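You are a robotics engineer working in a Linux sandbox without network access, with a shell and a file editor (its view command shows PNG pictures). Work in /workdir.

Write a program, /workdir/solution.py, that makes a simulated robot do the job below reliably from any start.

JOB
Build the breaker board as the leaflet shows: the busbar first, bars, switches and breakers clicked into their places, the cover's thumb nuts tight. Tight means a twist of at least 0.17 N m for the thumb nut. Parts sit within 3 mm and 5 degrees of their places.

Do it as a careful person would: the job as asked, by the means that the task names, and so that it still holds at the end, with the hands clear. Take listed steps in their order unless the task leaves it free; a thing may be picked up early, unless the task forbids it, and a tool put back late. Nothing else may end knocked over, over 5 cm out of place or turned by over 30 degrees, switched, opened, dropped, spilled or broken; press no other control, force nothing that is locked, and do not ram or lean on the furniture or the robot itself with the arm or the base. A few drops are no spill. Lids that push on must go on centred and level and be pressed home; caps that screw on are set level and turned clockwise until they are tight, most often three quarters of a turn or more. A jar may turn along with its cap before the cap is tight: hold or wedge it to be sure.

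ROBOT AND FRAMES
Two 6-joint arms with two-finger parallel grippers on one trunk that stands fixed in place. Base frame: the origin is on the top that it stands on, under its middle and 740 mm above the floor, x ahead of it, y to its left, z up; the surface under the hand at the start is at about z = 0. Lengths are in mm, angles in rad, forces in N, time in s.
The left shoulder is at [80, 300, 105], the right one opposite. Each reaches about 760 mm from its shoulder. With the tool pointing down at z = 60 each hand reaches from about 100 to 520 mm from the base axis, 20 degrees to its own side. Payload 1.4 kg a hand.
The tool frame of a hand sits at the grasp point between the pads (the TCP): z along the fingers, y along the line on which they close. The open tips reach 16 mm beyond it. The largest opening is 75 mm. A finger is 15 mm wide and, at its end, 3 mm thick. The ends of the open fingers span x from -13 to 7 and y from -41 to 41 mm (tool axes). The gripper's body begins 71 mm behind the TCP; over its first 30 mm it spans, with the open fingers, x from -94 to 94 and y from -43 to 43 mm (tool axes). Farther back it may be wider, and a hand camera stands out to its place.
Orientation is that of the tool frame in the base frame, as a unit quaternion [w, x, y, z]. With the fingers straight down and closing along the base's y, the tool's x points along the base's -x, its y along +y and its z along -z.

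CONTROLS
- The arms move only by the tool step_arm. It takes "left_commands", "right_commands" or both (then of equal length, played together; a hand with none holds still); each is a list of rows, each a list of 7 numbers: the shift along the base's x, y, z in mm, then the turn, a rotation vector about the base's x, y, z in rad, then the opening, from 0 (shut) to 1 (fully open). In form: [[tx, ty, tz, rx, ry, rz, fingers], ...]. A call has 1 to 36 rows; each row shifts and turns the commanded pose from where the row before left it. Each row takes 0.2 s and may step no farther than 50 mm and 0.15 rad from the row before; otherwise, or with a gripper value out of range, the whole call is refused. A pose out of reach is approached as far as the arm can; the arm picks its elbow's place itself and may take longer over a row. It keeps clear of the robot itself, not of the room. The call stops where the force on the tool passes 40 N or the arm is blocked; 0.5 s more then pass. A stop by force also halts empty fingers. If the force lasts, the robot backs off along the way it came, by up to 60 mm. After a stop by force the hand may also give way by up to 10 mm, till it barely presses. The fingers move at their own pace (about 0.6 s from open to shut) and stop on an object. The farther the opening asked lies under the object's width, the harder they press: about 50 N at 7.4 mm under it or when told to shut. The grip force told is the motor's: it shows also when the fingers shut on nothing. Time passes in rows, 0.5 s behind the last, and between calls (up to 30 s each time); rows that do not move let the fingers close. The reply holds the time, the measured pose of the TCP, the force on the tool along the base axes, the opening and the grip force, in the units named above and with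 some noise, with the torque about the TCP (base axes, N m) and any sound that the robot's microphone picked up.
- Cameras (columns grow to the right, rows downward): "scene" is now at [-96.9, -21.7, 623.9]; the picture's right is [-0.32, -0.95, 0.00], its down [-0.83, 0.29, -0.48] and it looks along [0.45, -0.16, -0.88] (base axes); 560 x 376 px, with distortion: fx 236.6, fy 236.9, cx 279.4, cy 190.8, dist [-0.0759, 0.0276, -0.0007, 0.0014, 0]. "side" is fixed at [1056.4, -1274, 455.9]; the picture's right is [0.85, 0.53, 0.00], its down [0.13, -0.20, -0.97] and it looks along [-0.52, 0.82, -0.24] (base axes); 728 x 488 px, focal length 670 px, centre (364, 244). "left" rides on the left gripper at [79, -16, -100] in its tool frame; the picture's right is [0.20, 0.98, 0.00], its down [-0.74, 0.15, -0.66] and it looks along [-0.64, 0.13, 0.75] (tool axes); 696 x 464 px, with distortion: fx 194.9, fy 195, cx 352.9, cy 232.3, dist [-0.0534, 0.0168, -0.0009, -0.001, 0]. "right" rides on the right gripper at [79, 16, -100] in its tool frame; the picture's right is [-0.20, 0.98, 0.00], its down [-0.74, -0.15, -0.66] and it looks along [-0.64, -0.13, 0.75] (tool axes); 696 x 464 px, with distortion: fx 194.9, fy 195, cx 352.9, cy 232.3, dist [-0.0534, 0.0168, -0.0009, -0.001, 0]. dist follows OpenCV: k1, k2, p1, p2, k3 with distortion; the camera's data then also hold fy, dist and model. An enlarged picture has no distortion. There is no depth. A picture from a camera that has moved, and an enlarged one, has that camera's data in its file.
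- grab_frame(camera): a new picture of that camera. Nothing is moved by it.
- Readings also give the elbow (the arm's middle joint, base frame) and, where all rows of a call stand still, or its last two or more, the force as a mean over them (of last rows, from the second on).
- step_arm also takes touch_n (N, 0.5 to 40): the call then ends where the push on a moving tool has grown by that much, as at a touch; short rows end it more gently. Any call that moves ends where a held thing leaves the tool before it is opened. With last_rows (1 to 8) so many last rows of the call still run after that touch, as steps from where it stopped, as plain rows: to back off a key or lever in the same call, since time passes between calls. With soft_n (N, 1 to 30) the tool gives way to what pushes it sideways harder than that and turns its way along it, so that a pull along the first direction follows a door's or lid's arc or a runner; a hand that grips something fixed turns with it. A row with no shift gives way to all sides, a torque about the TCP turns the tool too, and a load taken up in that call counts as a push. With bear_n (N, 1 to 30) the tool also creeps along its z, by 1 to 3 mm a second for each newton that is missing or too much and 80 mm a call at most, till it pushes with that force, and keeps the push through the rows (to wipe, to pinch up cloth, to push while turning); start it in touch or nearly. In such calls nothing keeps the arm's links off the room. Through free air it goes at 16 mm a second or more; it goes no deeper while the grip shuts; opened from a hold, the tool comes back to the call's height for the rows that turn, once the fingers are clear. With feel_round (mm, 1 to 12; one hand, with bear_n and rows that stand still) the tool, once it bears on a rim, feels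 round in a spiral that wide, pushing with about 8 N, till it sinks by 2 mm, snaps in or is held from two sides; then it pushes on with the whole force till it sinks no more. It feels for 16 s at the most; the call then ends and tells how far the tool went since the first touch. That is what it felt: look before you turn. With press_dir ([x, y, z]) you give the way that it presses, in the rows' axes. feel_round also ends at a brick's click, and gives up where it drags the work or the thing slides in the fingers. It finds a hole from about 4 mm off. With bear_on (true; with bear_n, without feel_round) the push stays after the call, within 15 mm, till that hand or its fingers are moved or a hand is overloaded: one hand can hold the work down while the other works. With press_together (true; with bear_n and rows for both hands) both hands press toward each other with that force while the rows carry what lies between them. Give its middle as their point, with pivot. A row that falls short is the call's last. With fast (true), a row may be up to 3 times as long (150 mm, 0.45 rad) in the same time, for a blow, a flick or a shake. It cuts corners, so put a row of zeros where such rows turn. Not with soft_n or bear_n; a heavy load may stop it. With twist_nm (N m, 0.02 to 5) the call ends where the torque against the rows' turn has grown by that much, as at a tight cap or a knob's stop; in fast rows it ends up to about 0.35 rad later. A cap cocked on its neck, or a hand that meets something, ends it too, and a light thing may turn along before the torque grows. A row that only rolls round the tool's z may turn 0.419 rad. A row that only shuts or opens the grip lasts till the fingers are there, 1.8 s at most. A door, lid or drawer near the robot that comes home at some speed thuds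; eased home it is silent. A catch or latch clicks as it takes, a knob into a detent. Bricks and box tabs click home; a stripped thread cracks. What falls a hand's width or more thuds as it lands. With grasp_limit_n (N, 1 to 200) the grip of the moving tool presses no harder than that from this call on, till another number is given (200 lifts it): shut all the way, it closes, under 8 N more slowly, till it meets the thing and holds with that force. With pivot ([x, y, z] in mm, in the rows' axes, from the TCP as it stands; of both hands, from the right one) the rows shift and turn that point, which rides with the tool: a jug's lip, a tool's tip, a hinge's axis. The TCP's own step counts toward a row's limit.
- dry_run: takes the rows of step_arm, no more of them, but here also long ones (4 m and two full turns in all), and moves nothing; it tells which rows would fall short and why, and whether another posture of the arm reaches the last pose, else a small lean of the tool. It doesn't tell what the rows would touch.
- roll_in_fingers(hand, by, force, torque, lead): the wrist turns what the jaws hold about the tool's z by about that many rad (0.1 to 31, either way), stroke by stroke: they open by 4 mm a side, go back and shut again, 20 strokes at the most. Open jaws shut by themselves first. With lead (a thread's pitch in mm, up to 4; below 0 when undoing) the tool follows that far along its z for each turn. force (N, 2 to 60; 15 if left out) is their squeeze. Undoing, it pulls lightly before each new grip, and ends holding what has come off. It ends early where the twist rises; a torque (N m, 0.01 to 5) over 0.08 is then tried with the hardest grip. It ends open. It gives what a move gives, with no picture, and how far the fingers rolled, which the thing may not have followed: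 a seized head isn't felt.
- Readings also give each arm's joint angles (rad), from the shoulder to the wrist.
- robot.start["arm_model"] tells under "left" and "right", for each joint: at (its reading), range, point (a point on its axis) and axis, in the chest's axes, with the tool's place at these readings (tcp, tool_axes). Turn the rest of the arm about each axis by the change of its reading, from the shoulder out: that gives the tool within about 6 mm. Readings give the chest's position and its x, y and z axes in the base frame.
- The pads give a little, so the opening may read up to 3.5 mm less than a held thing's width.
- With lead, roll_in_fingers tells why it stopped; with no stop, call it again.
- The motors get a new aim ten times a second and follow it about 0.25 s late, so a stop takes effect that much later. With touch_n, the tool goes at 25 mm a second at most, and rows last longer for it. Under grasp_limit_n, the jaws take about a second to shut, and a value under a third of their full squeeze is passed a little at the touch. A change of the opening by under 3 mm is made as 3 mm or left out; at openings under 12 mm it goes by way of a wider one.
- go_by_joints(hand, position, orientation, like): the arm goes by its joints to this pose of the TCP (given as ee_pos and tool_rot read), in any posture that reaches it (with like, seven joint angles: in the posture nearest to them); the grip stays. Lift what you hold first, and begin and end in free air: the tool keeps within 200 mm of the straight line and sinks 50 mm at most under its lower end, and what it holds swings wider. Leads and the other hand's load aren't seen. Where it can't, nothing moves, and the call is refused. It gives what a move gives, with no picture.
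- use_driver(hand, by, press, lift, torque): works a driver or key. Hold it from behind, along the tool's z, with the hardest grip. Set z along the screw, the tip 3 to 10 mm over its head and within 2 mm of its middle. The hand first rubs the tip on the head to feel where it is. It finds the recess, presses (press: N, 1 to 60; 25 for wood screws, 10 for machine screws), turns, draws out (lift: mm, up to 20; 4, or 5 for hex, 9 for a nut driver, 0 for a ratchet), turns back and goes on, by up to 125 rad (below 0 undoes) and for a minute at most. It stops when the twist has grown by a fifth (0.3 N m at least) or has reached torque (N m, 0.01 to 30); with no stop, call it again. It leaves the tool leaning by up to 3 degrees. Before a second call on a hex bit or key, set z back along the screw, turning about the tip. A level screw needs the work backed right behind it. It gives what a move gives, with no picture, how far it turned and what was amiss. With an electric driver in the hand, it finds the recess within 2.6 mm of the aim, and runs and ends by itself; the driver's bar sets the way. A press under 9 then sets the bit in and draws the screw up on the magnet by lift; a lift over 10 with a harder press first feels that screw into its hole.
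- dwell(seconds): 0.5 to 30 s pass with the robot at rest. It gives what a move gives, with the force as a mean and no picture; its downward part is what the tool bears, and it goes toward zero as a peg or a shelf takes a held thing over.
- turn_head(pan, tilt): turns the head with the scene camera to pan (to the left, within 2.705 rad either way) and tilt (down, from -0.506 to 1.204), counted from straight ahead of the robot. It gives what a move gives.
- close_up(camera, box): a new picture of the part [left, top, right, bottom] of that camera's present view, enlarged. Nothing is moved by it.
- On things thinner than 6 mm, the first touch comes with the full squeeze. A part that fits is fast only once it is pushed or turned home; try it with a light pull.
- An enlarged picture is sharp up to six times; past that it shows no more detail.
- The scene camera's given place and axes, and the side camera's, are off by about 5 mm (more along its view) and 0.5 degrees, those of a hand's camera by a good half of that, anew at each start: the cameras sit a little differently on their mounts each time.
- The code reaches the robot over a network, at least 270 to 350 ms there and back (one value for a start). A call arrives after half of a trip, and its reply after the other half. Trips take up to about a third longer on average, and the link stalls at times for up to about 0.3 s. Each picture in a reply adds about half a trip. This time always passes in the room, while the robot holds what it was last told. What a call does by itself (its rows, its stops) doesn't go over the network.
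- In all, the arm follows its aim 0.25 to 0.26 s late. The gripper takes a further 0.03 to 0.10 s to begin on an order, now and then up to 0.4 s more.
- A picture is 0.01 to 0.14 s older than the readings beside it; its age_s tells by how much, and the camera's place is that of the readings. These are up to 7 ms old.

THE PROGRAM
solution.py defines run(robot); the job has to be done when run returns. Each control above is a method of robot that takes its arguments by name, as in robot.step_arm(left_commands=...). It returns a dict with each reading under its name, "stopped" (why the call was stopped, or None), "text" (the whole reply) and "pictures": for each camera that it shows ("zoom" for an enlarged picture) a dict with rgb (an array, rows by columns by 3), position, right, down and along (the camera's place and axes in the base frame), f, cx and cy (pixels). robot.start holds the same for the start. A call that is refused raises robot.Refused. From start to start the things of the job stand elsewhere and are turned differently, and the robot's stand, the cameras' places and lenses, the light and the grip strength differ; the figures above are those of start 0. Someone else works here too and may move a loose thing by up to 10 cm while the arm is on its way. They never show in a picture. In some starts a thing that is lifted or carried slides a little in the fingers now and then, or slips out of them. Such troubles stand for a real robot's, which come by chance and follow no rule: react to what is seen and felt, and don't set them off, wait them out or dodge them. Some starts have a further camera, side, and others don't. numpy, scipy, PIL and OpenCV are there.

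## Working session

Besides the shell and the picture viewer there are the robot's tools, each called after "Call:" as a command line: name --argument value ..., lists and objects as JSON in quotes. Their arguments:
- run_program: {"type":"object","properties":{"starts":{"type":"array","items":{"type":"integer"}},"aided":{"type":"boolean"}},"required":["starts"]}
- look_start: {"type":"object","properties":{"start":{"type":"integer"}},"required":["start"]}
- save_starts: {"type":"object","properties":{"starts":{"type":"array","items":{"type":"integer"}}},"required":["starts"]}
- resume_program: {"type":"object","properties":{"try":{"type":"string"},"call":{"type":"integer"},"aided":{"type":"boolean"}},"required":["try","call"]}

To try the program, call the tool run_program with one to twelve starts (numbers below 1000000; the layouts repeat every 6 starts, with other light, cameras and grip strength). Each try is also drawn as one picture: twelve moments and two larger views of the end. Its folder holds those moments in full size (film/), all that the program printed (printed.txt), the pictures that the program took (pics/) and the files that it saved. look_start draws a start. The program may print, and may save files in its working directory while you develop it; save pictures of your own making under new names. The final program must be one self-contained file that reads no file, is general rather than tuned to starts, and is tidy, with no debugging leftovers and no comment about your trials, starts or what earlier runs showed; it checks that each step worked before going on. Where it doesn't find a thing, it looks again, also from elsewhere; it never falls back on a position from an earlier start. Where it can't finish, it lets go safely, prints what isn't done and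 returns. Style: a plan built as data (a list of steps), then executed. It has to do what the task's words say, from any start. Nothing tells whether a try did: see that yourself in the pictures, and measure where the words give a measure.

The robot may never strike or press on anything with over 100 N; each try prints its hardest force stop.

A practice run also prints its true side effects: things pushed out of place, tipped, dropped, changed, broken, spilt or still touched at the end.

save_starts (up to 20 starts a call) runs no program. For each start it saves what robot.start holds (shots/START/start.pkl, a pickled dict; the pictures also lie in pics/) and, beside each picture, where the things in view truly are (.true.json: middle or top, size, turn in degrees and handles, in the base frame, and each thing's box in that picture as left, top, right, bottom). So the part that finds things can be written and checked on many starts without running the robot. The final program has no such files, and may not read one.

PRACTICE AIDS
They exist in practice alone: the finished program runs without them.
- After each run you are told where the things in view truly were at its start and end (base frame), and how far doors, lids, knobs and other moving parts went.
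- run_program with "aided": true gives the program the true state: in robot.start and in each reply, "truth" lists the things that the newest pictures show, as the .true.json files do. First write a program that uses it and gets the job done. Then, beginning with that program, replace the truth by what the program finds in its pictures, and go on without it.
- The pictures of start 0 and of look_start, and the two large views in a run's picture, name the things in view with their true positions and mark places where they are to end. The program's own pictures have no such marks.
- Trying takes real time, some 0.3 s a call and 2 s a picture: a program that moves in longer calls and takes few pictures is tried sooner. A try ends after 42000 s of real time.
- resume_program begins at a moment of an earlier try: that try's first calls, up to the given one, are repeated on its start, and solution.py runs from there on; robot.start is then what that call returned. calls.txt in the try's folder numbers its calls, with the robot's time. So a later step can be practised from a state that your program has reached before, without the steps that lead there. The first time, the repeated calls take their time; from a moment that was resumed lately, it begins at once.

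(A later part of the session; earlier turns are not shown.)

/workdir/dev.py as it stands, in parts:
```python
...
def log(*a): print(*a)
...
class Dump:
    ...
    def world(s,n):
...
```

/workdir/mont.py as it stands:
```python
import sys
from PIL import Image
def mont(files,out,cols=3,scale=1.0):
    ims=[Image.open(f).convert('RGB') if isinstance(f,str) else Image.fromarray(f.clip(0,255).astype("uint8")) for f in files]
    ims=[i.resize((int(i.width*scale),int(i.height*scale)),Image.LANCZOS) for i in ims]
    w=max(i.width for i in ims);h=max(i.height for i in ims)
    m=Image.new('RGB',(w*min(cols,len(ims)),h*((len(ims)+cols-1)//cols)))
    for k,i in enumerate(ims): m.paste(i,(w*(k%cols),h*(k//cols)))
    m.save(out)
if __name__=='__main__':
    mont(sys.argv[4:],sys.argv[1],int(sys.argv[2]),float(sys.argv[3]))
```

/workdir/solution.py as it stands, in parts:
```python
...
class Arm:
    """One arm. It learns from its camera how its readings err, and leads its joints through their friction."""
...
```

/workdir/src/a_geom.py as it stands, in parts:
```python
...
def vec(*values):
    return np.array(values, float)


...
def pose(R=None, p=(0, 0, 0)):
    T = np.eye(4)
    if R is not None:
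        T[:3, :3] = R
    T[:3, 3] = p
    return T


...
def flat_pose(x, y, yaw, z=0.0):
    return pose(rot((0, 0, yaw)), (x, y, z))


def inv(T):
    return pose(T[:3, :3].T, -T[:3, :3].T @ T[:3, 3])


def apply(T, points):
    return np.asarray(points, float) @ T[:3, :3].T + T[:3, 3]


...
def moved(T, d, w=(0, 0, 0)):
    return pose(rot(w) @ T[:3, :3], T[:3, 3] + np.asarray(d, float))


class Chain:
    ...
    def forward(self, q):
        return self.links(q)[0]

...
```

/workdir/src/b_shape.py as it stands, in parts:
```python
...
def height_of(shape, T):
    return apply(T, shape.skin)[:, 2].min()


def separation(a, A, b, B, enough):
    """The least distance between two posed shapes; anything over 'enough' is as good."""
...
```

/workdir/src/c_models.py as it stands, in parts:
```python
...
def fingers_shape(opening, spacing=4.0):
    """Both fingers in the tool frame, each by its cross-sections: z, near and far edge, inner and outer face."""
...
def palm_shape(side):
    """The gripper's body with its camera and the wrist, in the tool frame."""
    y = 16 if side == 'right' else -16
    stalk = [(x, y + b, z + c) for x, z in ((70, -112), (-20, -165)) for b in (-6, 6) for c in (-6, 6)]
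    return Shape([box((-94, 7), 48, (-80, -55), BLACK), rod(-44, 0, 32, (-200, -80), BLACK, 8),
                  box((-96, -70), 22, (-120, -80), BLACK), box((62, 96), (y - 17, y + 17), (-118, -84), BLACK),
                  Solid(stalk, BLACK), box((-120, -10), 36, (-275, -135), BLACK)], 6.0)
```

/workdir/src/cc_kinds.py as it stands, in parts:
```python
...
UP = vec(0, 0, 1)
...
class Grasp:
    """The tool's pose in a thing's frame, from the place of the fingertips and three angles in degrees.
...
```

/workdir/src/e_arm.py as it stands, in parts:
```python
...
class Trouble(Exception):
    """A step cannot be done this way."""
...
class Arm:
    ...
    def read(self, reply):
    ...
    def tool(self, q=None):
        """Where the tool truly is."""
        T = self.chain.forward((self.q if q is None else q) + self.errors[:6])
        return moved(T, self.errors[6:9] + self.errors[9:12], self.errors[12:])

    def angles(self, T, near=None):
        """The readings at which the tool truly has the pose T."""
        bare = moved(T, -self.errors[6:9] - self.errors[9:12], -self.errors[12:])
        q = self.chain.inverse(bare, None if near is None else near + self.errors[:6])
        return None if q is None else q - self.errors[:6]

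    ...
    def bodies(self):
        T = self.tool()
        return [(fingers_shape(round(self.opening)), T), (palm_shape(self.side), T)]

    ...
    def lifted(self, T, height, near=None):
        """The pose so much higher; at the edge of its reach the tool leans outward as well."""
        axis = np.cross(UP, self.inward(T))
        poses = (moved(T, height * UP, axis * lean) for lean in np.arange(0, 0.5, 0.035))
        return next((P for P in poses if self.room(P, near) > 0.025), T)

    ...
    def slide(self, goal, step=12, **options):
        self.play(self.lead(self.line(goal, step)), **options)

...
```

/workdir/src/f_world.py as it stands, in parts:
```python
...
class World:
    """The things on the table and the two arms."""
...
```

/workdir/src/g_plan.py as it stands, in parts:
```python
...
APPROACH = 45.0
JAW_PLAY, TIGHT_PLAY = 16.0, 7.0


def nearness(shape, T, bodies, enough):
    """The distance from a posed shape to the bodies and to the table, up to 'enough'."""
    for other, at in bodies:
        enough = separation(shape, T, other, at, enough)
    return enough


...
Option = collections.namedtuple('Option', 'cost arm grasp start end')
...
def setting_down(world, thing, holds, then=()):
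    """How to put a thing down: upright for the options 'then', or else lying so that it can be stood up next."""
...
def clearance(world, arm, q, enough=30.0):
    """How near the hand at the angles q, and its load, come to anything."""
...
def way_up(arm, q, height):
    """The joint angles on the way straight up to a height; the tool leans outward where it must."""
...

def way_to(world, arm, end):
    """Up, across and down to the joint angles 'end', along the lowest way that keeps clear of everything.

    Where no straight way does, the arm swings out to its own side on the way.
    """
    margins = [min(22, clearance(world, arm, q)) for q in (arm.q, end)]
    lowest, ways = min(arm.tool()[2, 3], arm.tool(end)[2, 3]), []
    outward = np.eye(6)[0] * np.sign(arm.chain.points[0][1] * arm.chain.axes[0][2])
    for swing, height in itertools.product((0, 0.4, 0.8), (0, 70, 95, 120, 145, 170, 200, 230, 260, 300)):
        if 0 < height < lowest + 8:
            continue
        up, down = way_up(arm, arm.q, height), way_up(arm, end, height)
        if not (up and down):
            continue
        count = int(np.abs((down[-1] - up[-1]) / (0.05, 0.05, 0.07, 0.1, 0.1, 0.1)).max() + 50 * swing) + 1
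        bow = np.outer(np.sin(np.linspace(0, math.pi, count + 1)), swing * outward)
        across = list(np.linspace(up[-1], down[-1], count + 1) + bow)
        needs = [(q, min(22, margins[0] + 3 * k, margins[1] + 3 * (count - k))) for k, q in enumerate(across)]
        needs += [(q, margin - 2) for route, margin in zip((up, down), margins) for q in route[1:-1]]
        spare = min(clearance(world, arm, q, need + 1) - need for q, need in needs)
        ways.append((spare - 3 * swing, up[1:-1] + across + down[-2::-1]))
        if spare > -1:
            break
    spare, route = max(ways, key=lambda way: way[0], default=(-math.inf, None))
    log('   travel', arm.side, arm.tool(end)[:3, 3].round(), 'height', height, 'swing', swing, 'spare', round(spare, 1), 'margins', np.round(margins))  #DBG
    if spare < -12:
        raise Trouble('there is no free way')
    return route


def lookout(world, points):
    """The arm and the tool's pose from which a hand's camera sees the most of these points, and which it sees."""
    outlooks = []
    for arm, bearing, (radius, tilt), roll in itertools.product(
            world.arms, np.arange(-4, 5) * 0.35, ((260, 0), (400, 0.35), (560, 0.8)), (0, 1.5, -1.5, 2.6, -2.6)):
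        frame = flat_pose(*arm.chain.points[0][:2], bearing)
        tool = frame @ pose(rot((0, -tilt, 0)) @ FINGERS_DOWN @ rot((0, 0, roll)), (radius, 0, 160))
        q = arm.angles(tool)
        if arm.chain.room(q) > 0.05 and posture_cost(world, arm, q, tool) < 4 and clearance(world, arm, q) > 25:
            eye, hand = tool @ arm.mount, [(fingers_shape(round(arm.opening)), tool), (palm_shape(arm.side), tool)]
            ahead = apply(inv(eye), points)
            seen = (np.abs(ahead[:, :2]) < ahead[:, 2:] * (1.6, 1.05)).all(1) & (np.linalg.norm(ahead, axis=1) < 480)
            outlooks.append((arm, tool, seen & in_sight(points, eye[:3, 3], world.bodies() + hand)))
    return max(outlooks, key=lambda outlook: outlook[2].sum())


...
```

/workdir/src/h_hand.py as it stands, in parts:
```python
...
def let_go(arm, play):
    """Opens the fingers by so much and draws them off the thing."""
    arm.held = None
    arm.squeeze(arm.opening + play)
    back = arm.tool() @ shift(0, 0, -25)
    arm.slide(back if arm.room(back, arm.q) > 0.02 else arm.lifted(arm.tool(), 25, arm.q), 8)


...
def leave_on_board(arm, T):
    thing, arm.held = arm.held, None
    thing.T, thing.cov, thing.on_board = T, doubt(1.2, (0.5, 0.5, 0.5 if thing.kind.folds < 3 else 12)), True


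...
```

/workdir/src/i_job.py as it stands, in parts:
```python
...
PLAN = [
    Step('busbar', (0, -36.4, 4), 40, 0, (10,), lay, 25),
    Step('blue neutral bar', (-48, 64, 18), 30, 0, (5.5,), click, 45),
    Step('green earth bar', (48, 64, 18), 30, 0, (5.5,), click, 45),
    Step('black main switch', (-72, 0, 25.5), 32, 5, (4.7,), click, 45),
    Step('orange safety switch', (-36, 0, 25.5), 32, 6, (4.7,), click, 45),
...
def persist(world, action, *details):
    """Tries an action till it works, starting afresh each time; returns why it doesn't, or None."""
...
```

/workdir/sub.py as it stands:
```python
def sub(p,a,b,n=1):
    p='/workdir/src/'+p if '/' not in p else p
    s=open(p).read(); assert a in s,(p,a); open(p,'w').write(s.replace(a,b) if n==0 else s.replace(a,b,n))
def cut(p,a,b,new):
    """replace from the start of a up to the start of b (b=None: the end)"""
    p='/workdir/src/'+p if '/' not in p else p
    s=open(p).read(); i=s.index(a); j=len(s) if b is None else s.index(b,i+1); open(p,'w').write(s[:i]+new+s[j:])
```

```bash
cd /workdir && cat > /tmp/g3.py <<'E'
exec(open('/workdir/dev.py').read())
import time
D=Dump('041_start83'); w=D.world(597); w.head=vec(-97,-22,624); arm=w.arms[0]; t0=time.time()
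arm.grasp=Grasp((0,0,0),0,0,0,0,0); arm.grasp.__dict__.update(D.states[597]['arms'][0]['graspv'])
mv=setting_down(w,arm.held,[Option(0.,arm,arm.grasp,None,None)]); print(mv.cost,mv.end[:3,3],time.time()-t0)
end=arm.angles(arm.lifted(mv.end@inv(arm.held.in_hand),28))
print('q',arm.q,'end',end, arm.chain.limits.T)
print(arm.tool(), arm.tool(end))
def parts(q):
    T=arm.tool(q)
    mov={'fing':(fingers_shape(round(arm.opening)),T),'palm':(palm_shape(arm.side),T),'held':(arm.held.shape,T@arm.held.in_hand)}
    oth={'stand':(w.stand,np.eye(4))}|{t.kind.name+str(i):(t.shape,t.T) for i,t in enumerate(w.fixed+w.loose) if t is not arm.held}
    r=[(separation(s,A,o,B,60),a,b) for a,(s,A) in mov.items() for b,(o,B) in oth.items()]+[(height_of(s,A),a,'table') for a,(s,A) in mov.items()]
    return min(r)
for h in (0,95,145,200,260):
    up,down=way_up(arm,arm.q,h),way_up(arm,end,h)
    if not(up and down): print(h,'none',bool(up),bool(down)); continue
    print('height',h)
    for q in up[::2]+list(np.linspace(up[-1],down[-1],8))+down[::-2]: print('   ',q,arm.tool(q)[:3,3].round(),parts(q))
E
python3 /tmp/g3.py 2>&1 | head -120; ./lg 041 83 520 620 'match|truth' | head -40
```

```text
3.011723703391076 [ 160. -110.    0.] 0.5160501003265381
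q [ 0.77 -0.24  2.39  1.16  0.9  -1.79] end [0.19 0.03 2.38 1.17 0.7  1.05] [[-2.58 -1.54  0.03 -1.54  0.03 -2.06]
 [ 3.02  2.06  2.65  1.54  3.11  2.06]]
[[   0.64   -0.6    -0.48  118.09]
 [  -0.47   -0.8     0.38 -125.68]
 [  -0.61   -0.02   -0.79   47.17]
 [   0.      0.      0.      1.  ]] [[  -0.3     0.88   -0.38  164.44]
 [   0.53    0.48    0.7  -118.39]
 [   0.8     0.01   -0.61   94.55]
 [   0.      0.      0.      1.  ]]
height 0
    [ 0.77 -0.24  2.39  1.16  0.9  -1.79] [ 118. -126.   47.] (np.float64(27.905321787379687), 'held', 'table')
    [ 0.77 -0.24  2.39  1.16  0.9  -1.79] [ 118. -126.   47.] (np.float64(27.905321787379687), 'held', 'table')
    [ 0.69 -0.2   2.39  1.16  0.87 -1.39] [ 114. -142.   46.] (np.float64(17.319409644903622), 'held', 'table')
    [ 0.6  -0.17  2.39  1.16  0.84 -0.98] [ 107. -150.   51.] (np.float64(-10.302375256030714), 'palm', 'stand')
    [ 0.52 -0.13  2.39  1.16  0.82 -0.57] [ 102. -150.   61.] (np.float64(-17.382169855905317), 'palm', 'stand')
    [ 0.44 -0.09  2.39  1.17  0.79 -0.17] [ 103. -143.   73.] (np.float64(-1.5078531842898428), 'held', 'table')
    [ 0.36 -0.05  2.39  1.17  0.76  0.24] [ 115. -132.   84.] (np.float64(3.651611417670228), 'held', 'table')
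    [ 0.27 -0.01  2.38  1.17  0.73  0.65] [ 136. -123.   92.] (np.float64(14.142744483019296), 'held', 'table')
    [0.19 0.03 2.38 1.17 0.7  1.05] [ 164. -118.   95.] (np.float64(28.000139077143665), 'held', 'table')
    [0.19 0.03 2.38 1.17 0.7  1.05] [ 164. -118.   95.] (np.float64(28.000139077143665), 'held', 'table')
height 95
    [ 0.77 -0.24  2.39  1.16  0.9  -1.79] [ 118. -126.   47.] (np.float64(27.905321787379687), 'held', 'table')
    [ 0.77 -0.28  2.29  1.3   0.9  -1.79] [ 118. -126.   79.] (np.float64(51.531918601231894), 'fing', 'stand')
    [ 0.77 -0.29  2.23  1.36  0.9  -1.79] [ 118. -126.   95.] (np.float64(58.40069032485475), 'held', 'stand')
    [ 0.69 -0.24  2.25  1.34  0.87 -1.39] [ 115. -140.   87.] (np.float64(36.713936327602624), 'fing', 'stand')
    [ 0.6  -0.2   2.27  1.31  0.84 -0.98] [ 109. -148.   85.] (np.float64(-6.799938980640249), 'palm', 'stand')
    [ 0.52 -0.15  2.3   1.28  0.82 -0.57] [ 105. -148.   88.] (np.float64(-7.3128413015259355), 'palm', 'stand')
    [ 0.44 -0.11  2.32  1.26  0.79 -0.17] [ 107. -141.   93.] (np.float64(18.623235194710183), 'held', 'table')
    [ 0.36 -0.06  2.34  1.23  0.76  0.24] [ 118. -131.   97.] (np.float64(17.02314375188293), 'held', 'table')
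    [ 0.27 -0.02  2.36  1.2   0.73  0.65] [ 138. -122.   99.] (np.float64(20.934057698457448), 'held', 'table')
    [0.19 0.03 2.38 1.18 0.7  1.05] [ 164. -118.   95.] (np.float64(28.445143715127333), 'held', 'table')
    [0.19 0.03 2.38 1.18 0.7  1.05] [ 164. -118.   95.] (np.float64(28.445143715127333), 'held', 'table')
height 145
    [ 0.77 -0.24  2.39  1.16  0.9  -1.79] [ 118. -126.   47.] (np.float64(27.905321787379687), 'held', 'table')
    [ 0.77 -0.28  2.26  1.33  0.9  -1.79] [ 118. -126.   86.] (np.float64(54.484554356458354), 'fing', 'stand')
    [ 0.76 -0.32  2.14  1.47  0.89 -1.81] [ 118. -126.  125.] (np.float64(58.39748880291914), 'held', 'stand')
    [ 0.64 -0.48  2.2   1.47  0.77 -1.97] [ 118. -126.  145.] (np.float64(52.71358409930563), 'palm', 'stand')
    [ 0.57 -0.42  2.2   1.46  0.76 -1.54] [ 116. -141.  134.] (np.float64(37.876408779445256), 'palm', 'stand')
    [ 0.51 -0.36  2.21  1.45  0.75 -1.11] [ 109. -149.  130.] (np.float64(-0.629129668199738), 'palm', 'stand')
    [ 0.45 -0.3   2.22  1.44  0.74 -0.68] [ 104. -150.  134.] (np.float64(19.178383485071436), 'palm', 'stand')
    [ 0.38 -0.25  2.23  1.43  0.73 -0.24] [ 105. -144.  140.] (np.float64(49.53585902356905), 'palm', 'stand')
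    [ 0.32 -0.19  2.24  1.42  0.72  0.19] [ 116. -134.  147.] (np.float64(37.05840895651936), 'fing', 'stand')
    [ 0.25 -0.13  2.25  1.41  0.71  0.62] [ 137. -124.  150.] (np.float64(47.79990577700616), 'palm', 'board1')
    [ 0.19 -0.07  2.25  1.4   0.7   1.05] [ 164. -118.  145.] (np.float64(50.331933514816086), 'palm', 'board1')
    [ 0.19 -0.07  2.25  1.4   0.7   1.05] [ 164. -118.  145.] (np.float64(50.331933514816086), 'palm', 'board1')
    [ 0.19 -0.01  2.34  1.25  0.7   1.05] [ 164. -118.  111.] (np.float64(44.814205937863456), 'held', 'table')
200 none False False
260 none False False
[530] find yellow breaker [(0.76, [40.0, 81.0], [-1.0, 0.0, -0.0]), (0.76, [40.0, 81.0], [-1.0, 0.0, -0.0]), (0.27, [540.0, -54.0], [0.0, -1.0, 0.0])] 
[530] STEP 7 yellow breaker t=864 
[530] MOVE blue breaker [135.4 101.9] left cost 1.3 tip [2. 0. 50.] tilt 4 lean 0 w 45 [280. 70.] 
[530] travel left [134. 104. 111.] height 0 spare -0.3 margins [22. 20.] 
[539] at grasp [0.2 -0.2 0.6 -0.2 0.4 0.2] [-1. 0.6 0.3] 
[543] in hand [1.8 -0.4 1.7 -0.3 -0.8 0.4] 44.5 
[543] travel left [280. 70. 92.] height 120 spare -0.5 margins [6. 22.] 
[549] put down [-1.2 -2.7 -0.8 -1.2 0.7 0.2] [-1.8 1.2 2.9] 
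[554] MOVE yellow breaker [37.3 82.2] right cost 21.8 tip [2. 0. 55.] tilt 88 lean 0 w 45 [70.2 -88. ] 
[554] travel left [389. 293. 114.] height 120 spare 1.0 margins [7. 22.] 
[555] travel right [86. 53. 67.] height 145 spare 1 margins [22. 19.] 
[563] at grasp [-0.5 -0.3 -0.8 -0.2 0.1 -0.2] [0.9 0. 1.2] 
[567] in hand [1.4 0.6 -0.8 0.7 -0.4 -0.3] 44.5 
[567] travel right [116. -122. 51.] height 120 spare 1.0 margins [2. 22.] 
[572] put down [-1.4 -3.3 -2. 0.2 0.7 -2.9] [-0.5 -3.2 7.6] 
[577] MOVE yellow breaker [64.9 -89.8] right cost 8.3 tip [2. 0. 57.] tilt 53 lean 0 w 45 [70. -110.] 
[577] travel right [140. -146. 55.] height 300 spare -9.7 margins [19. 22.] 
[591] at grasp [0.8 0.3 -0.3 0. -0.2 0.6] [0.4 -1.5 1.3] 
[597] in hand [-0.5 0.4 0.1 0.5 -0.2 0.6] 44.5 
[597] travel right [78. -116. 95.] height 300 spare -21.1 margins [22 22] 
[597] TROUBLE there is no free way 
[598] travel right [78. -86. 95.] height 300 spare -18.5 margins [22 22] 
[598] TROUBLE there is no free way 
[599] travel right [78. -86. 95.] height 300 spare -18.1 margins [22 22] 
[599] TROUBLE there is no free way 
[600] travel right [78. -86. 95.] height 300 spare -17.3 margins [22 22] 
[600] TROUBLE there is no free way 
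[601] travel right [78. -86. 95.] height 300 spare -13.1 margins [22 22] 
[601] TROUBLE there is no free way 
[602] travel right [78. -86. 95.] height 300 spare -12.8 margins [22 22] 
[602] TROUBLE there is no free way 
[603] travel right [78. -86. 95.] height 300 spare -12.8 margins [22 22] 
[603] TROUBLE there is no free way 
[604] travel right [78. -86. 95.] height 300 spare -12.6 margins [22 22] 
[604] TROUBLE there is no free way 
[605] travel right [78. -86. 95.] height 300 spare -12.6 margins [22 22] 
[605] TROUBLE there is no free way 
```

```bash
cd /workdir && cat test_plan.py; cat sub.py; cat exp/rec.py; ls exp; ls runs | tr '\n' ' ' | tail -c 900; df -h /workdir | tail -1
```

```text
exec(open('dev.py').read())
import time,sys
def desc(o):
    if o is None: return 'NONE'
    G=o.grasp.T; tip=apply(G,(0,0,16)).round(); return f'{o.arm.side[0]} c{o.cost:.1f} tip {tip} tilt {np.degrees(np.arccos(-G[2,2])):.0f} lean {np.degrees(o.grasp.lean):.0f} w{o.grasp.width:.0f}'
only=[a for a in sys.argv[1:] if not a.isdigit()]
for s in map(int,[a for a in sys.argv[1:] if a.isdigit()]):
    w=World(Fake(s),[st.part for st in PLAN]); F=pickle.load(open(f'found{s}.pkl','rb'))
    for n,T in F: (w.fixed if n in('leaflet','board') else w.loose).append(Thing(KINDS[n],KINDS[n].levelled(T),4,1))
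    w.board=w.fixed[1]; v=pano(s); v.even_out(TABLE_SAMPLES); w.map_table(v)
    print('layout',s%6); fits=[]
    for st in PLAN:
        n,p=st.part,st.place; t0=time.time(); t=[t for t in w.loose if t.kind.name==n][0]
        if not only or any(o in n for o in only):
            opts=fittings(w,t,w.board.T@shift(*p),w.board.T[:3,:3]@(2*st.aside,0,st.rise)); fits.append(round(opts[0].cost,1) if opts else None)
            if opts:
                d=direct_move(w,t,opts); line=f' {n[:8]} {t.T[:2,3].round()}: '+desc(d); c=d.cost-opts[0].cost if d else 99
                if c>5:
                    m=shifting_move(w,t,opts[0]); line+=' | shift '+desc(m)+(f' to {m.end[:2,3]}' if m else ''); c=min(c,m.cost if m else 99)
                if c>5 or only: print(re.sub(r'\s+',' ',line),f'{time.time()-t0:.0f}s',flush=True)
        w.build_in(t,p,n.endswith(('switch','breaker')))
    print(' fits',fits)
def sub(p,a,b,n=1):
    p='/workdir/src/'+p if '/' not in p else p
    s=open(p).read(); assert a in s,(p,a); open(p,'w').write(s.replace(a,b) if n==0 else s.replace(a,b,n))
def cut(p,a,b,new):
    """replace from the start of a up to the start of b (b=None: the end)"""
    p='/workdir/src/'+p if '/' not in p else p
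    s=open(p).read(); i=s.index(a); j=len(s) if b is None else s.index(b,i+1); open(p,'w').write(s[:i]+new+s[j:])
RESUMES=[('030_start49',658),('030_start57',193),('030_start58',329),('030_start59',900)]
def main(world):
    withdraw(world); world.survey()
    print(persist(world, carry_out, PLAN[len(world.built)]))
    withdraw(world)
base0.py
base1.py
bus.py
cfg.py
e1.py
e2.py
e3.py
e4.py
e5.py
e6.py
e7.py
e8.py
harness.py
nut0.py
nut1.py
nut2.py
pano.py
rec.py
s1.py
021_start18 022_start18 023_start24 024_start24 025_start24 026_start24 027_start24 027_start25 028_start30 028_start31 028_start32 028_start33 028_start34 028_start35 028_start36 028_start37 028_start38 028_start39 028_start40 028_start41 029_start42 029_start43 029_start44 029_start45 029_start46 029_start47 030_start48 030_start49 030_start50 030_start51 030_start52 030_start53 030_start54 030_start55 030_start56 030_start57 030_start58 030_start59 031_start57 032_start50 033_start58 034_start49 035_start57 036_start49 037_start49 038_start58 039_start59 040_start60 040_start61 040_start62 040_start63 040_start64 040_start65 040_start66 040_start67 040_start68 040_start69 040_start70 040_start71 041_start72 041_start73 041_start74 041_start75 041_start76 041_start77 041_start78 041_start79 041_start80 041_start81 041_start82 041_start83 042_start72 042_start73 042_start74 042_start80 /dev/vda        252G  8.6G   73G  11% /
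```

```bash
cd /workdir && cat > /tmp/e.py <<'E'
from sub import *
cut('g_plan.py','def way_to(world','def lookout(','''def way_across(stops):
    """The joint angles on the way through these ones."""
    route = stops[:1]
    for a, b in zip(stops, stops[1:]):
        route += list(np.linspace(a, b, int(np.abs((b - a) / (0.05, 0.05, 0.07, 0.1, 0.1, 0.1)).max()) + 2)[1:])
    return route


def way_to(world, arm, end):
    """Up, across and down to the joint angles 'end', along the lowest way that keeps clear of everything.

    Where no straight way across does, the arm unfolds first, and swings and rolls in that posture.
    """
    margins = [min(22, clearance(world, arm, q)) for q in (arm.q, end)]
    lowest, ways = min(arm.tool()[2, 3], arm.tool(end)[2, 3]), []
    for unfold, height in itertools.product((False, True), (0, 70, 95, 120, 145, 170, 200, 230, 260, 300)):
        if 0 < height < lowest + 8:
            continue
        up, down = way_up(arm, arm.q, height), way_up(arm, end, height)
        if not (up and down):
            continue
        stops = [np.r_[q[0], UNFOLDED, q[5]] for q in (up[-1], down[-1]) if unfold]
        across = way_across([up[-1], *stops, down[-1]])
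        needs = [(q, min(22, margins[0] + 3 * k, margins[1] + 3 * (len(across) - 1 - k))) for k, q in enumerate(across)]
        needs += [(q, margin - 2) for route, margin in zip((up, down), margins) for q in route[1:-1]]
        spare = min(clearance(world, arm, q, need + 1) - need for q, need in needs)
        ways.append((spare, up[1:-1] + across + down[-2::-1]))
        if spare > -1:
            break
    spare, route = max(ways, key=lambda way: way[0], default=(-math.inf, None))
    log('   travel', arm.side, arm.tool(end)[:3, 3].round(), 'height', height, 'unfold', unfold, 'spare', round(spare, 1), 'margins', np.round(margins))  #DBG
    if spare < -12:
        raise Trouble('there is no free way')
    return route


''')
sub('g_plan.py',"JAW_PLAY, TIGHT_PLAY = 16.0, 7.0\n","JAW_PLAY, TIGHT_PLAY = 16.0, 7.0\nUNFOLDED = vec(0.0, 1.5, 1.3, 1.57)                 # shoulder, elbow and wrist with the hand high and well ahead\n")
E
PYTHONPATH=. python3 /tmp/e.py; cat > /tmp/g4.py <<'E'
exec(open('/workdir/dev.py').read())
import time
D=Dump('041_start83'); w=D.world(597); w.head=vec(-97,-22,624); arm=w.arms[0]; t0=time.time()
for u in ((0.44,1.33,1.38,1.57),(0,1.5,1.3,1.57),(-0.1,1.7,1.2,1.57),(-0.2,1.8,1.1,1.57),(-0.1,1.6,1.3,1.57),(-0.3,1.9,1.1,1.57)):
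    T=arm.chain.forward(np.r_[0,u,0]); print(u,T[:3,3],T[:3,2])
arm.grasp=Grasp((0,0,0),0,0,0,0,0); arm.grasp.__dict__.update(D.states[597]['arms'][0]['graspv'])
mv=setting_down(w,arm.held,[Option(0.,arm,arm.grasp,None,None)]); print(mv.cost,mv.end[:3,3],time.time()-t0)
for p in (mv.end,pose(mv.end[:3,:3],(70,-110,0))):
    try: way_to(w,arm,arm.angles(arm.lifted(p@inv(arm.held.in_hand),28)))
    except Trouble as e: print(e)
    print(time.time()-t0)
E
python3 /tmp/g4.py
```

```text
(0.44, 1.33, 1.38, 1.57) [ 398.5  -299.65  114.39] [-0.01  0.   -1.  ]
(0, 1.5, 1.3, 1.57) [ 359.2  -299.65  205.17] [ 0.33  0.   -0.94]
(-0.1, 1.7, 1.2, 1.57) [ 339.34 -299.65  179.49] [ 0.33  0.   -0.94]
(-0.2, 1.8, 1.1, 1.57) [ 337.11 -299.65  180.65] [ 0.43  0.   -0.9 ]
(-0.1, 1.6, 1.3, 1.57) [ 332.84 -299.65  203.85] [ 0.33  0.   -0.94]
(-0.3, 1.9, 1.1, 1.57) [ 311.54 -299.65  174.13] [ 0.43  0.   -0.9 ]
3.011723703391076 [ 160. -110.    0.] 0.44499897956848145
   travel right [ 164. -118.   95.] height 300 unfold True spare -19.1 margins [22 22]
there is no free way
1.7411997318267822
   travel right [  74. -118.   67.] height 145 unfold True spare 1 margins [22.  0.]
2.97249698638916
```

```bash
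cd /workdir && cat >> /tmp/g4.py <<'E'
def parts(q):
    T=arm.tool(q)
    mov={'fing':(fingers_shape(round(arm.opening)),T),'palm':(palm_shape(arm.side),T),'held':(arm.held.shape,T@arm.held.in_hand)}
    oth={'stand':(w.stand,np.eye(4))}|{t.kind.name+str(i):(t.shape,t.T) for i,t in enumerate(w.fixed+w.loose) if t is not arm.held}|{'o%d'%i:b for i,b in enumerate(w.arms[1].bodies())}
    r=[(round(separation(s,A,o,B,60)),a,b) for a,(s,A) in mov.items() for b,(o,B) in oth.items()]+[(round(height_of(s,A)),a,'table') for a,(s,A) in mov.items()]
    return min(r)
end=arm.angles(arm.lifted(mv.end@inv(arm.held.in_hand),28))
for h in (0,145):
    up,down=way_up(arm,arm.q,h),way_up(arm,end,h)
    r=way_across([up[-1],*[np.r_[q[0], UNFOLDED, q[5]] for q in (up[-1], down[-1])],down[-1]])
    for q in r[::5]: print(h,q,arm.tool(q)[:3,3].round(),parts(q))
E
python3 /tmp/g4.py | tail -n +12
```

```text
2.8820745944976807
0 [ 0.77 -0.24  2.39  1.16  0.9  -1.79] [ 118. -126.   47.] (28, 'held', 'table')
0 [ 0.77 -0.15  2.05  1.21  1.16 -1.79] [207. -98. 103.] (10, 'held', 'blue breaker6')
0 [ 0.77 -0.06  1.71  1.27  1.42 -1.79] [287. -83. 177.] (43, 'held', 'board1')
0 [ 0.73  0.    1.5   1.3   1.57 -1.6 ] [330. -98. 226.] (60, 'fing', 'blue breaker6')
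0 [ 0.63  0.    1.5   1.3   1.57 -1.11] [ 330. -135.  218.] (60, 'fing', 'blue breaker6')
0 [ 0.53  0.    1.5   1.3   1.57 -0.62] [ 325. -160.  212.] (60, 'fing', 'blue breaker6')
0 [ 0.43  0.    1.5   1.3   1.57 -0.12] [ 322. -174.  209.] (60, 'fing', 'blue breaker6')
0 [0.33 0.   1.5  1.3  1.57 0.37] [ 329. -182.  210.] (60, 'fing', 'blue breaker6')
0 [0.23 0.   1.5  1.3  1.57 0.86] [ 346. -192.  214.] (60, 'fing', 'blue breaker6')
0 [0.19 0.01 1.7  1.27 1.37 1.05] [ 318. -173.  167.] (24, 'held', 'board1')
0 [0.19 0.02 2.04 1.22 1.03 1.05] [ 241. -139.  112.] (-8, 'held', 'board1')
0 [0.19 0.03 2.38 1.17 0.7  1.05] [ 164. -118.   95.] (28, 'held', 'table')
145 [ 0.64 -0.48  2.2   1.47  0.77 -1.97] [ 118. -126.  145.] (53, 'palm', 'stand')
145 [ 0.64 -0.24  1.85  1.38  1.17 -1.97] [ 238. -117.  178.] (60, 'fing', 'blue breaker6')
145 [ 0.64  0.    1.5   1.3   1.57 -1.97] [ 357. -114.  232.] (60, 'fing', 'blue breaker6')
145 [ 0.56  0.    1.5   1.3   1.57 -1.49] [ 355. -151.  224.] (60, 'fing', 'blue breaker6')
145 [ 0.49  0.    1.5   1.3   1.57 -1.  ] [ 345. -176.  217.] (60, 'fing', 'blue breaker6')
145 [ 0.42  0.    1.5   1.3   1.57 -0.51] [ 334. -190.  211.] (60, 'fing', 'blue breaker6')
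145 [ 0.35  0.    1.5   1.3   1.57 -0.02] [ 330. -193.  209.] (60, 'fing', 'blue breaker6')
145 [0.28 0.   1.5  1.3  1.57 0.47] [ 335. -194.  210.] (60, 'fing', 'blue breaker6')
145 [0.21 0.   1.5  1.3  1.57 0.95] [ 352. -197.  216.] (60, 'fing', 'blue breaker6')
145 [ 0.19 -0.03  1.77  1.34  1.25  1.05] [ 283. -161.  164.] (25, 'held', 'board1')
145 [ 0.19 -0.06  2.12  1.38  0.86  1.05] [ 193. -128.  143.] (41, 'held', 'board1')
```

```bash
cd /workdir && cat >> /tmp/g4.py <<'E'
print('----')
for h in (95,120,145,170):
    up,down=way_up(arm,arm.q,h),way_up(arm,end,h)
    if not (up and down): print(h,'none'); continue
    r=up+way_across([up[-1],*[np.r_[q[0], UNFOLDED, q[5]] for q in (up[-1], down[-1])],down[-1]])+down[::-1]
    print(h,[(i,parts(q),round(clearance(w,arm,q))) for i,q in enumerate(r) if clearance(w,arm,q)<22],len(r))
E
python3 /tmp/g4.py | sed -n '/----/,$p'; sed -n '/^def separation/,/^def [a-r]/p' src/b_shape.py
```

```text
----
95 [(48, (13, 'held', 'board1'), 13), (49, (6, 'held', 'board1'), 6), (50, (2, 'held', 'board1'), 2), (51, (-4, 'held', 'board1'), -4), (52, (-8, 'held', 'board1'), -8), (53, (3, 'held', 'board1'), 3)] 60
120 [(48, (18, 'held', 'board1'), 18), (49, (14, 'held', 'board1'), 14), (50, (11, 'held', 'board1'), 11), (51, (-7, 'held', 'board1'), -7), (52, (0, 'held', 'board1'), 0), (53, (22, 'held', 'board1'), 22)] 60
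145 [(53, (4, 'held', 'board1'), 4), (54, (3, 'held', 'board1'), 3), (55, (19, 'held', 'board1'), 19)] 63
170 none
def separation(a, A, b, B, enough):
    """The least distance between two posed shapes; anything over 'enough' is as good."""
    if np.linalg.norm(apply(A, a.middle) - apply(B, b.middle)) > a.radius + b.radius + enough:
        return enough
    for one, other, T in ((a, b, inv(B) @ A), (b, a, inv(A) @ B)):
        points = apply(T, one.skin)
        near = ((points > other.low - enough) & (points < other.high + enough)).all(1)
        if near.any():
            enough = min(enough, other.distance(points[near]).min())
    return enough
```

```bash
cd /workdir && python3 - <<'E'
import glob,re
for f in sorted(glob.glob('runs/0[234]*/log.txt')):
    if f.split('/')[1][:3] not in('028','029','030','040','041'): continue
    L=open(f).read().split('\n')
    for i,l in enumerate(L):
        if 'TROUBLE' in l and 'slipped' in l:
            mv=[x for x in L[:i] if 'MOVE' in x][-1]; prev=[x for x in L[:i] if 'truth' not in x and 'match' not in x and '!' not in x][-1]
            nx=[x for x in L[i:] if 'MOVE' in x][:1]
            print(f.split('/')[1],re.sub(r'\s+',' ',mv)[:48],'|',l[:6],'|',re.sub(r'\s+',' ',prev)[:50],'|',nx and re.sub(r'\s+',' ',nx[0])[:48])
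E
```

```text
028_start36 [306] MOVE orange safety switch [ 224.1 -232.6]  | [326]  | [325] travel right [ 403. -133. 127.] height 200 s | []
029_start45 [231] MOVE black main switch [309.1 12.4] right  | [247]  | [246] travel right [ 366. -121. 124.] height 145 s | [262] MOVE black main switch [327.9 26.7] right 
030_start49 [642] MOVE green breaker [188.3 72.3] right cost | [658]  | [657] travel right [ 444. -253. 122.] height 200 s | []
030_start51 [978] MOVE cover [ 522.4 -411.8] right cost 5.2  | [994]  | [993] TROUBLE the hand does not reach there | [1008] MOVE cover [ 520.9 -414.5] right cost 4.8
030_start54 [257] MOVE orange safety switch [ 215.7 -237.7]  | [277]  | [276] travel right [ 392. -137. 126.] height 170 s | [291] MOVE orange safety switch [ 233.1 -229.8] 
030_start57 [176] MOVE black main switch [351.5 160.5] left  | [193]  | [192] travel left [ 357. -105. 123.] height 145 sp | []
030_start58 [309] MOVE orange safety switch [ 172.3 -134.7]  | [329]  | [328] travel right [ 385. -140. 126.] height 200 s | []
030_start59 [810] MOVE green breaker [247.9 153.1] left cost | [820]  | [818] at grasp [ 0.7 0.3 0.4 0.3 0.3 -0.5] [-0.2 0 | [834] MOVE green breaker [267.4 151.9] left cost
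030_start59 [858] MOVE green breaker [280.3 100.4] right cos | [900]  | [899] travel right [ 479. -210. 122.] height 200 s | []
040_start66 [252] MOVE orange safety switch [ 213.9 -230.7]  | [275]  | [274] travel right [ 391. -129. 125.] height 170 s | [290] MOVE orange safety switch [ 292.8 -219. ] 
040_start66 [730] MOVE yellow breaker [125. 52.2] left cost  | [742]  | [740] at grasp [ 0.5 0.1 0.7 -0.2 0.1 0.4] [-0.2 - | [756] MOVE yellow breaker [136.3 38.9] right cos
040_start66 [1221] MOVE cover [ 518.5 -411.8] right cost 3.1 | [1236] | [1235] travel right [ 368. -173. 194.] height 230  | [1250] MOVE cover [ 495.9 -425.7] right cost 8.7
041_start72 [1618] MOVE black main switch [254.1 69.4] right | [1633] | [1632] travel right [ 368. -114. 125.] height 170  | [1648] MOVE black main switch [262.4 85.3] left 
041_start73 [712] MOVE black main switch [310.3 6.9] right c | [726]  | [724] at grasp [-0.5 0. -0.1 0.2 0.2 0.5] [ 0.6 1. | [741] MOVE black main switch [315.1 11.7] right 
041_start78 [483] MOVE blue breaker [ 130.8 -110.3] right co | [507]  | [506] travel right [ 133. -111. 92.] height 0 spar | [522] MOVE blue breaker [ 131.5 -118.8] right co
041_start83 [486] MOVE yellow breaker [45.4 94.9] left cost  | [504]  | [503] travel left [129. 44. 94.] height 145 spare  | [530] MOVE blue breaker [135.4 101.9] left cost 
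```

```bash
cd /workdir && cat > test_fall.py <<'E'
"""kinematic rehearsal of the recovery from a fallen part: python3 test_fall.py first last"""
exec(open('/workdir/dev.py').read())
import sys,time
LOG=[]
def log(*a): LOG.append(' '.join(map(str,a)))
def checkpoint(s): pass
def describe(o):
    G = o.grasp.T; return f'{o.arm.side} cost {o.cost:.1f} tip {apply(G,(0,0,16)).round()} tilt {np.degrees(np.arccos(-G[2,2])):.0f} w {o.grasp.width:.0f}'
FRICTION=FRICTION*0
def play(s,aims,grips=None,rest=1,free=True,**o):
    s.q=np.array(aims[-1]); s.stopped=False; s.force=np.zeros(3); s.lag=np.zeros(6)
    if grips: s.grip=grips[-1]
    s.opening=s.grip if s.grip>0 else CUR[0].width
    if s.held: s.held.T=s.tool()@s.held.in_hand
Arm.play=play; Arm.snap=lambda s,*a,**k:[None,None]; Arm.settle=lambda s,*a,**k:True; Arm.relax=lambda s:None
Arm.dip=lambda s,d,p=0:s.slide(moved(s.tool(),-(d-3)*UP))
World.sight=lambda *a,**k:True; World.sight_held=lambda *a,**k:True
way_round=lambda *a:1
CUR=[None]; _take=take
def take(w,t,o): CUR[0]=o.grasp; _take(w,t,o)
def install(w,arm,step,seat):
    arm.slide(seat@inv(arm.held.in_hand)); leave_on_board(arm,seat); let_go(arm,TIGHT_PLAY)
look=check_seat=press_home=look_round=lambda *a:None
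class R: Refused=KeyError
dumps={}
def case(k):
    rng=np.random.default_rng(k); s=61+k%6+(k%6==5)*0; run=f'040_start{s}'
    if run not in dumps: dumps.clear(); dumps[run]=Dump(run)
    D=dumps[run]; i=int(rng.integers(3,11)); n=int([l for l in open(D.dir+'/log.txt') if f'STEP {i} ' in l][0].split(']')[0][1:])
    w=D.world(n); w.robot=R; w.head=vec(-97,-22,624); w.mishaps=[]; w.blanks=[]
    for a in w.arms: a.q=a.home.copy(); a.lag=np.zeros(6)
    for t in w.loose: t.hemmed_in=False
    t=[t for t in w.loose if t.kind.name==PLAN[i].part]; t=t[int(rng.integers(len(t)))]
    while True:
        rest=t.kind.rests[rng.choice(5,p=[.0,.42,.42,.08,.08])]
        T=flat_pose(*(t.T[:2,3]+rng.normal(0,40,2)),rng.uniform(0,7))@rest
        if nearness(t.shape,T,w.bodies(t),5)>1 and w.elbow_room[int((T[1,3]+650)/10),int((T[0,3]+50)/10)]>20: break
    t.T=T; LOG.clear(); t0=time.time()
    w.loose=[x for x in w.loose if x is t or x.kind is not t.kind or True]
    steps=[j for j in range(i,11) if PLAN[j].part==PLAN[i].part]
    why=None
    for j in steps: why=why or persist(w,carry_out,PLAN[j])
    why=why or persist(w,withdraw)
    tr=[l for l in LOG if l.startswith('TROUBLE')]
    print(k,'L',s%6,PLAN[i].part[:6],T[:2,3].round(),T[2,:3].round(),'moves',sum(l.startswith('MOVE') for l in LOG),'unfold',sum('unfold True' in l for l in LOG),'low spare',[l.split('spare')[1].split()[0] for l in LOG if 'spare' in l and float(l.split('spare')[1].split()[0])<-3][:4],'FAIL' if why else 'ok',dict(collections.Counter(l[8:] for l in tr)),f'{time.time()-t0:.0f}s',flush=True)
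    return w
if __name__=='__main__':
    ks=eval(sys.argv[1])
    for k in sorted(ks,key=lambda k:k%6):
        case(k)
        if len(sys.argv)>2: print('\n'.join(re.sub(r'\s+',' ',l) for l in LOG if not l.startswith(('  at','  in h','  put'))))
E
(python3 test_fall.py "range(0,30)" > o1.txt 2>&1 &  python3 test_fall.py "range(30,60)" > o2.txt 2>&1; wait); cat o1.txt o2.txt | cut -c1-230
```

```text
0 L 1 blue b [ 210. -137.] [ 0. -1.  0.] moves 2 unfold 0 low spare [] ok {} 2s
6 L 1 yellow [ 88. 100.] [0. 1. 0.] moves 3 unfold 0 low spare [] FAIL {'the yellow breaker cannot be grasped': 8} 3s
12 L 1 yellow [116. 168.] [ 0. -1.  0.] moves 3 unfold 1 low spare ['-7.9'] ok {} 11s
18 L 1 green  [247.  96.] [1. 0. 0.] moves 3 unfold 0 low spare [] ok {} 6s
24 L 1 yellow [184. -40.] [-1.  0.  0.] moves 5 unfold 1 low spare ['-20.4'] ok {'there is no free way': 1} 24s
1 L 2 yellow [ 7. 86.] [1. 0. 0.] moves 5 unfold 1 low spare [] ok {} 44s
7 L 2 green  [306.  51.] [0. 1. 0.] moves 3 unfold 0 low spare [] ok {} 4s
13 L 2 green  [368. 140.] [0. 1. 0.] moves 2 unfold 0 low spare [] ok {} 2s
19 L 2 yellow [419.  32.] [ 0. -1.  0.] moves 2 unfold 1 low spare [] ok {} 6s
25 L 2 yellow [389. -13.] [-1.  0.  0.] moves 3 unfold 0 low spare [] ok {} 17s
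2 L 3 blue b [117.  76.] [-1.  0.  0.] moves 3 unfold 0 low spare [] ok {} 17s
8 L 3 blue b [176. -17.] [ 0. -1.  0.] moves 4 unfold 0 low spare [] ok {} 5s
14 L 3 orange [137. -69.] [1. 0. 0.] moves 3 unfold 0 low spare [] ok {} 22s
20 L 3 green  [221. 132.] [1. 0. 0.] moves 3 unfold 0 low spare [] ok {} 5s
26 L 3 blue b [131. 225.] [-1.  0.  0.] moves 3 unfold 1 low spare [] ok {} 14s
3 L 4 blue b [  77. -158.] [-1.  0.  0.] moves 2 unfold 0 low spare [] ok {} 4s
9 L 4 yellow [261.  85.] [-1.  0.  0.] moves 5 unfold 0 low spare [] ok {} 13s
15 L 4 green  [124.  73.] [1. 0. 0.] moves 2 unfold 0 low spare [] ok {} 2s
21 L 4 red br [ 94. -60.] [ 0. -1.  0.] moves 3 unfold 0 low spare [] ok {} 11s
27 L 4 black  [269. 172.] [1. 0. 0.] moves 4 unfold 0 low spare [] ok {} 74s
4 L 5 blue b [229. -13.] [1. 0. 0.] moves 5 unfold 0 low spare [] ok {} 12s
10 L 5 blue b [126. 130.] [-1.  0.  0.] moves 3 unfold 0 low spare [] ok {} 14s
16 L 5 yellow [ 78. 152.] [ 0. -1.  0.] moves 2 unfold 8 low spare ['-49.7', '-21.2', '-48.9', '-50.8'] FAIL {'there is no free way': 8} 25s
22 L 5 blue b [109.  81.] [-1.  0.  0.] moves 3 unfold 0 low spare [] ok {} 11s
28 L 5 blue b [157.   8.] [0. 1. 0.] moves 4 unfold 0 low spare [] ok {} 5s
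5 L 0 blue b [248. 234.] [1. 0. 0.] moves 5 unfold 0 low spare [] ok {} 15s
11 L 0 orange [ 250. -268.] [ 0. -1.  0.] moves 2 unfold 0 low spare [] ok {} 2s
17 L 0 blue b [199. 116.] [-1.  0.  0.] moves 5 unfold 0 low spare [] ok {} 18s
23 L 0 black  [402. 191.] [0. 1. 0.] moves 2 unfold 0 low spare [] ok {} 3s
29 L 0 green  [355.  80.] [1. 0. 0.] moves 2 unfold 0 low spare [] ok {} 2s
30 L 1 black  [243.  35.] [1. 0. 0.] moves 3 unfold 0 low spare [] ok {} 6s
36 L 1 yellow [192. -32.] [-1.  0.  0.] moves 5 unfold 0 low spare [] ok {} 23s
42 L 1 black  [315. 130.] [1. 0. 0.] moves 2 unfold 0 low spare [] ok {} 3s
48 L 1 orange [ 136. -141.] [1. 0. 0.] moves 3 unfold 0 low spare [] ok {} 13s
54 L 1 red br [ 168. -209.] [ 0. -1.  0.] moves 3 unfold 0 low spare [] ok {} 11s
31 L 2 yellow [372.  27.] [-1.  0.  0.] moves 3 unfold 0 low spare [] ok {} 12s
37 L 2 orange [ 137. -161.] [1. 0. 0.] moves 2 unfold 0 low spare [] ok {} 5s
43 L 2 yellow [409.  37.] [-1.  0.  0.] moves 3 unfold 0 low spare [] ok {} 13s
49 L 2 black  [269.  -9.] [-1.  0.  0.] moves 3 unfold 0 low spare [] ok {} 17s
55 L 2 green  [348. 128.] [0. 1. 0.] moves 2 unfold 0 low spare [] ok {} 1s
32 L 3 green  [204.  99.] [1. 0. 0.] moves 3 unfold 0 low spare [] ok {} 8s
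38 L 3 orange [167. -89.] [-1.  0.  0.] moves 3 unfold 0 low spare [] ok {} 10s
44 L 3 blue b [235.  45.] [-1.  0.  0.] moves 5 unfold 0 low spare [] ok {} 20s
50 L 3 blue b [102. 184.] [1. 0. 0.] moves 3 unfold 0 low spare [] ok {} 17s
56 L 3 red br [114.  11.] [-1.  0.  0.] moves 3 unfold 1 low spare [] ok {} 18s
33 L 4 green  [209. 110.] [1. 0. 0.] moves 2 unfold 0 low spare [] ok {} 2s
39 L 4 green  [191.  75.] [1. 0. 0.] moves 2 unfold 0 low spare [] ok {} 2s
45 L 4 green  [178. 157.] [1. 0. 0.] moves 2 unfold 0 low spare [] ok {} 2s
51 L 4 yellow [315.  99.] [-1.  0.  0.] moves 5 unfold 0 low spare [] ok {} 7s
57 L 4 black  [322. 162.] [1. 0. 0.] moves 3 unfold 0 low spare [] ok {} 35s
34 L 5 black  [491.  85.] [0. 1. 0.] moves 2 unfold 0 low spare [] ok {} 5s
40 L 5 yellow [16. 89.] [1. 0. 0.] moves 3 unfold 0 low spare [] ok {} 19s
46 L 5 yellow [ -5. 115.] [-1.  0.  0.] moves 2 unfold 8 low spare ['-49.3', '-26.2', '-14.5', '-23.6'] FAIL {'there is no free way': 8} 30s
52 L 5 green  [204. 119.] [1. 0. 0.] moves 2 unfold 0 low spare [] ok {} 2s
58 L 5 yellow [46. 48.] [ 0. -1.  0.] moves 3 unfold 0 low spare [] ok {} 18s
35 L 0 black  [405. 208.] [1. 0. 0.] moves 2 unfold 0 low spare [] ok {} 4s
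41 L 0 blue b [258. 211.] [1. 0. 0.] moves 5 unfold 0 low spare [] ok {} 15s
47 L 0 black  [287.  95.] [1. 0. 0.] moves 2 unfold 0 low spare [] ok {} 3s
53 L 0 blue b [287. 191.] [1. 0. 0.] moves 2 unfold 1 low spare [] ok {} 3s
59 L 0 blue b [310. 239.] [1. 0. 0.] moves 2 unfold 1 low spare [] ok {} 10s
```

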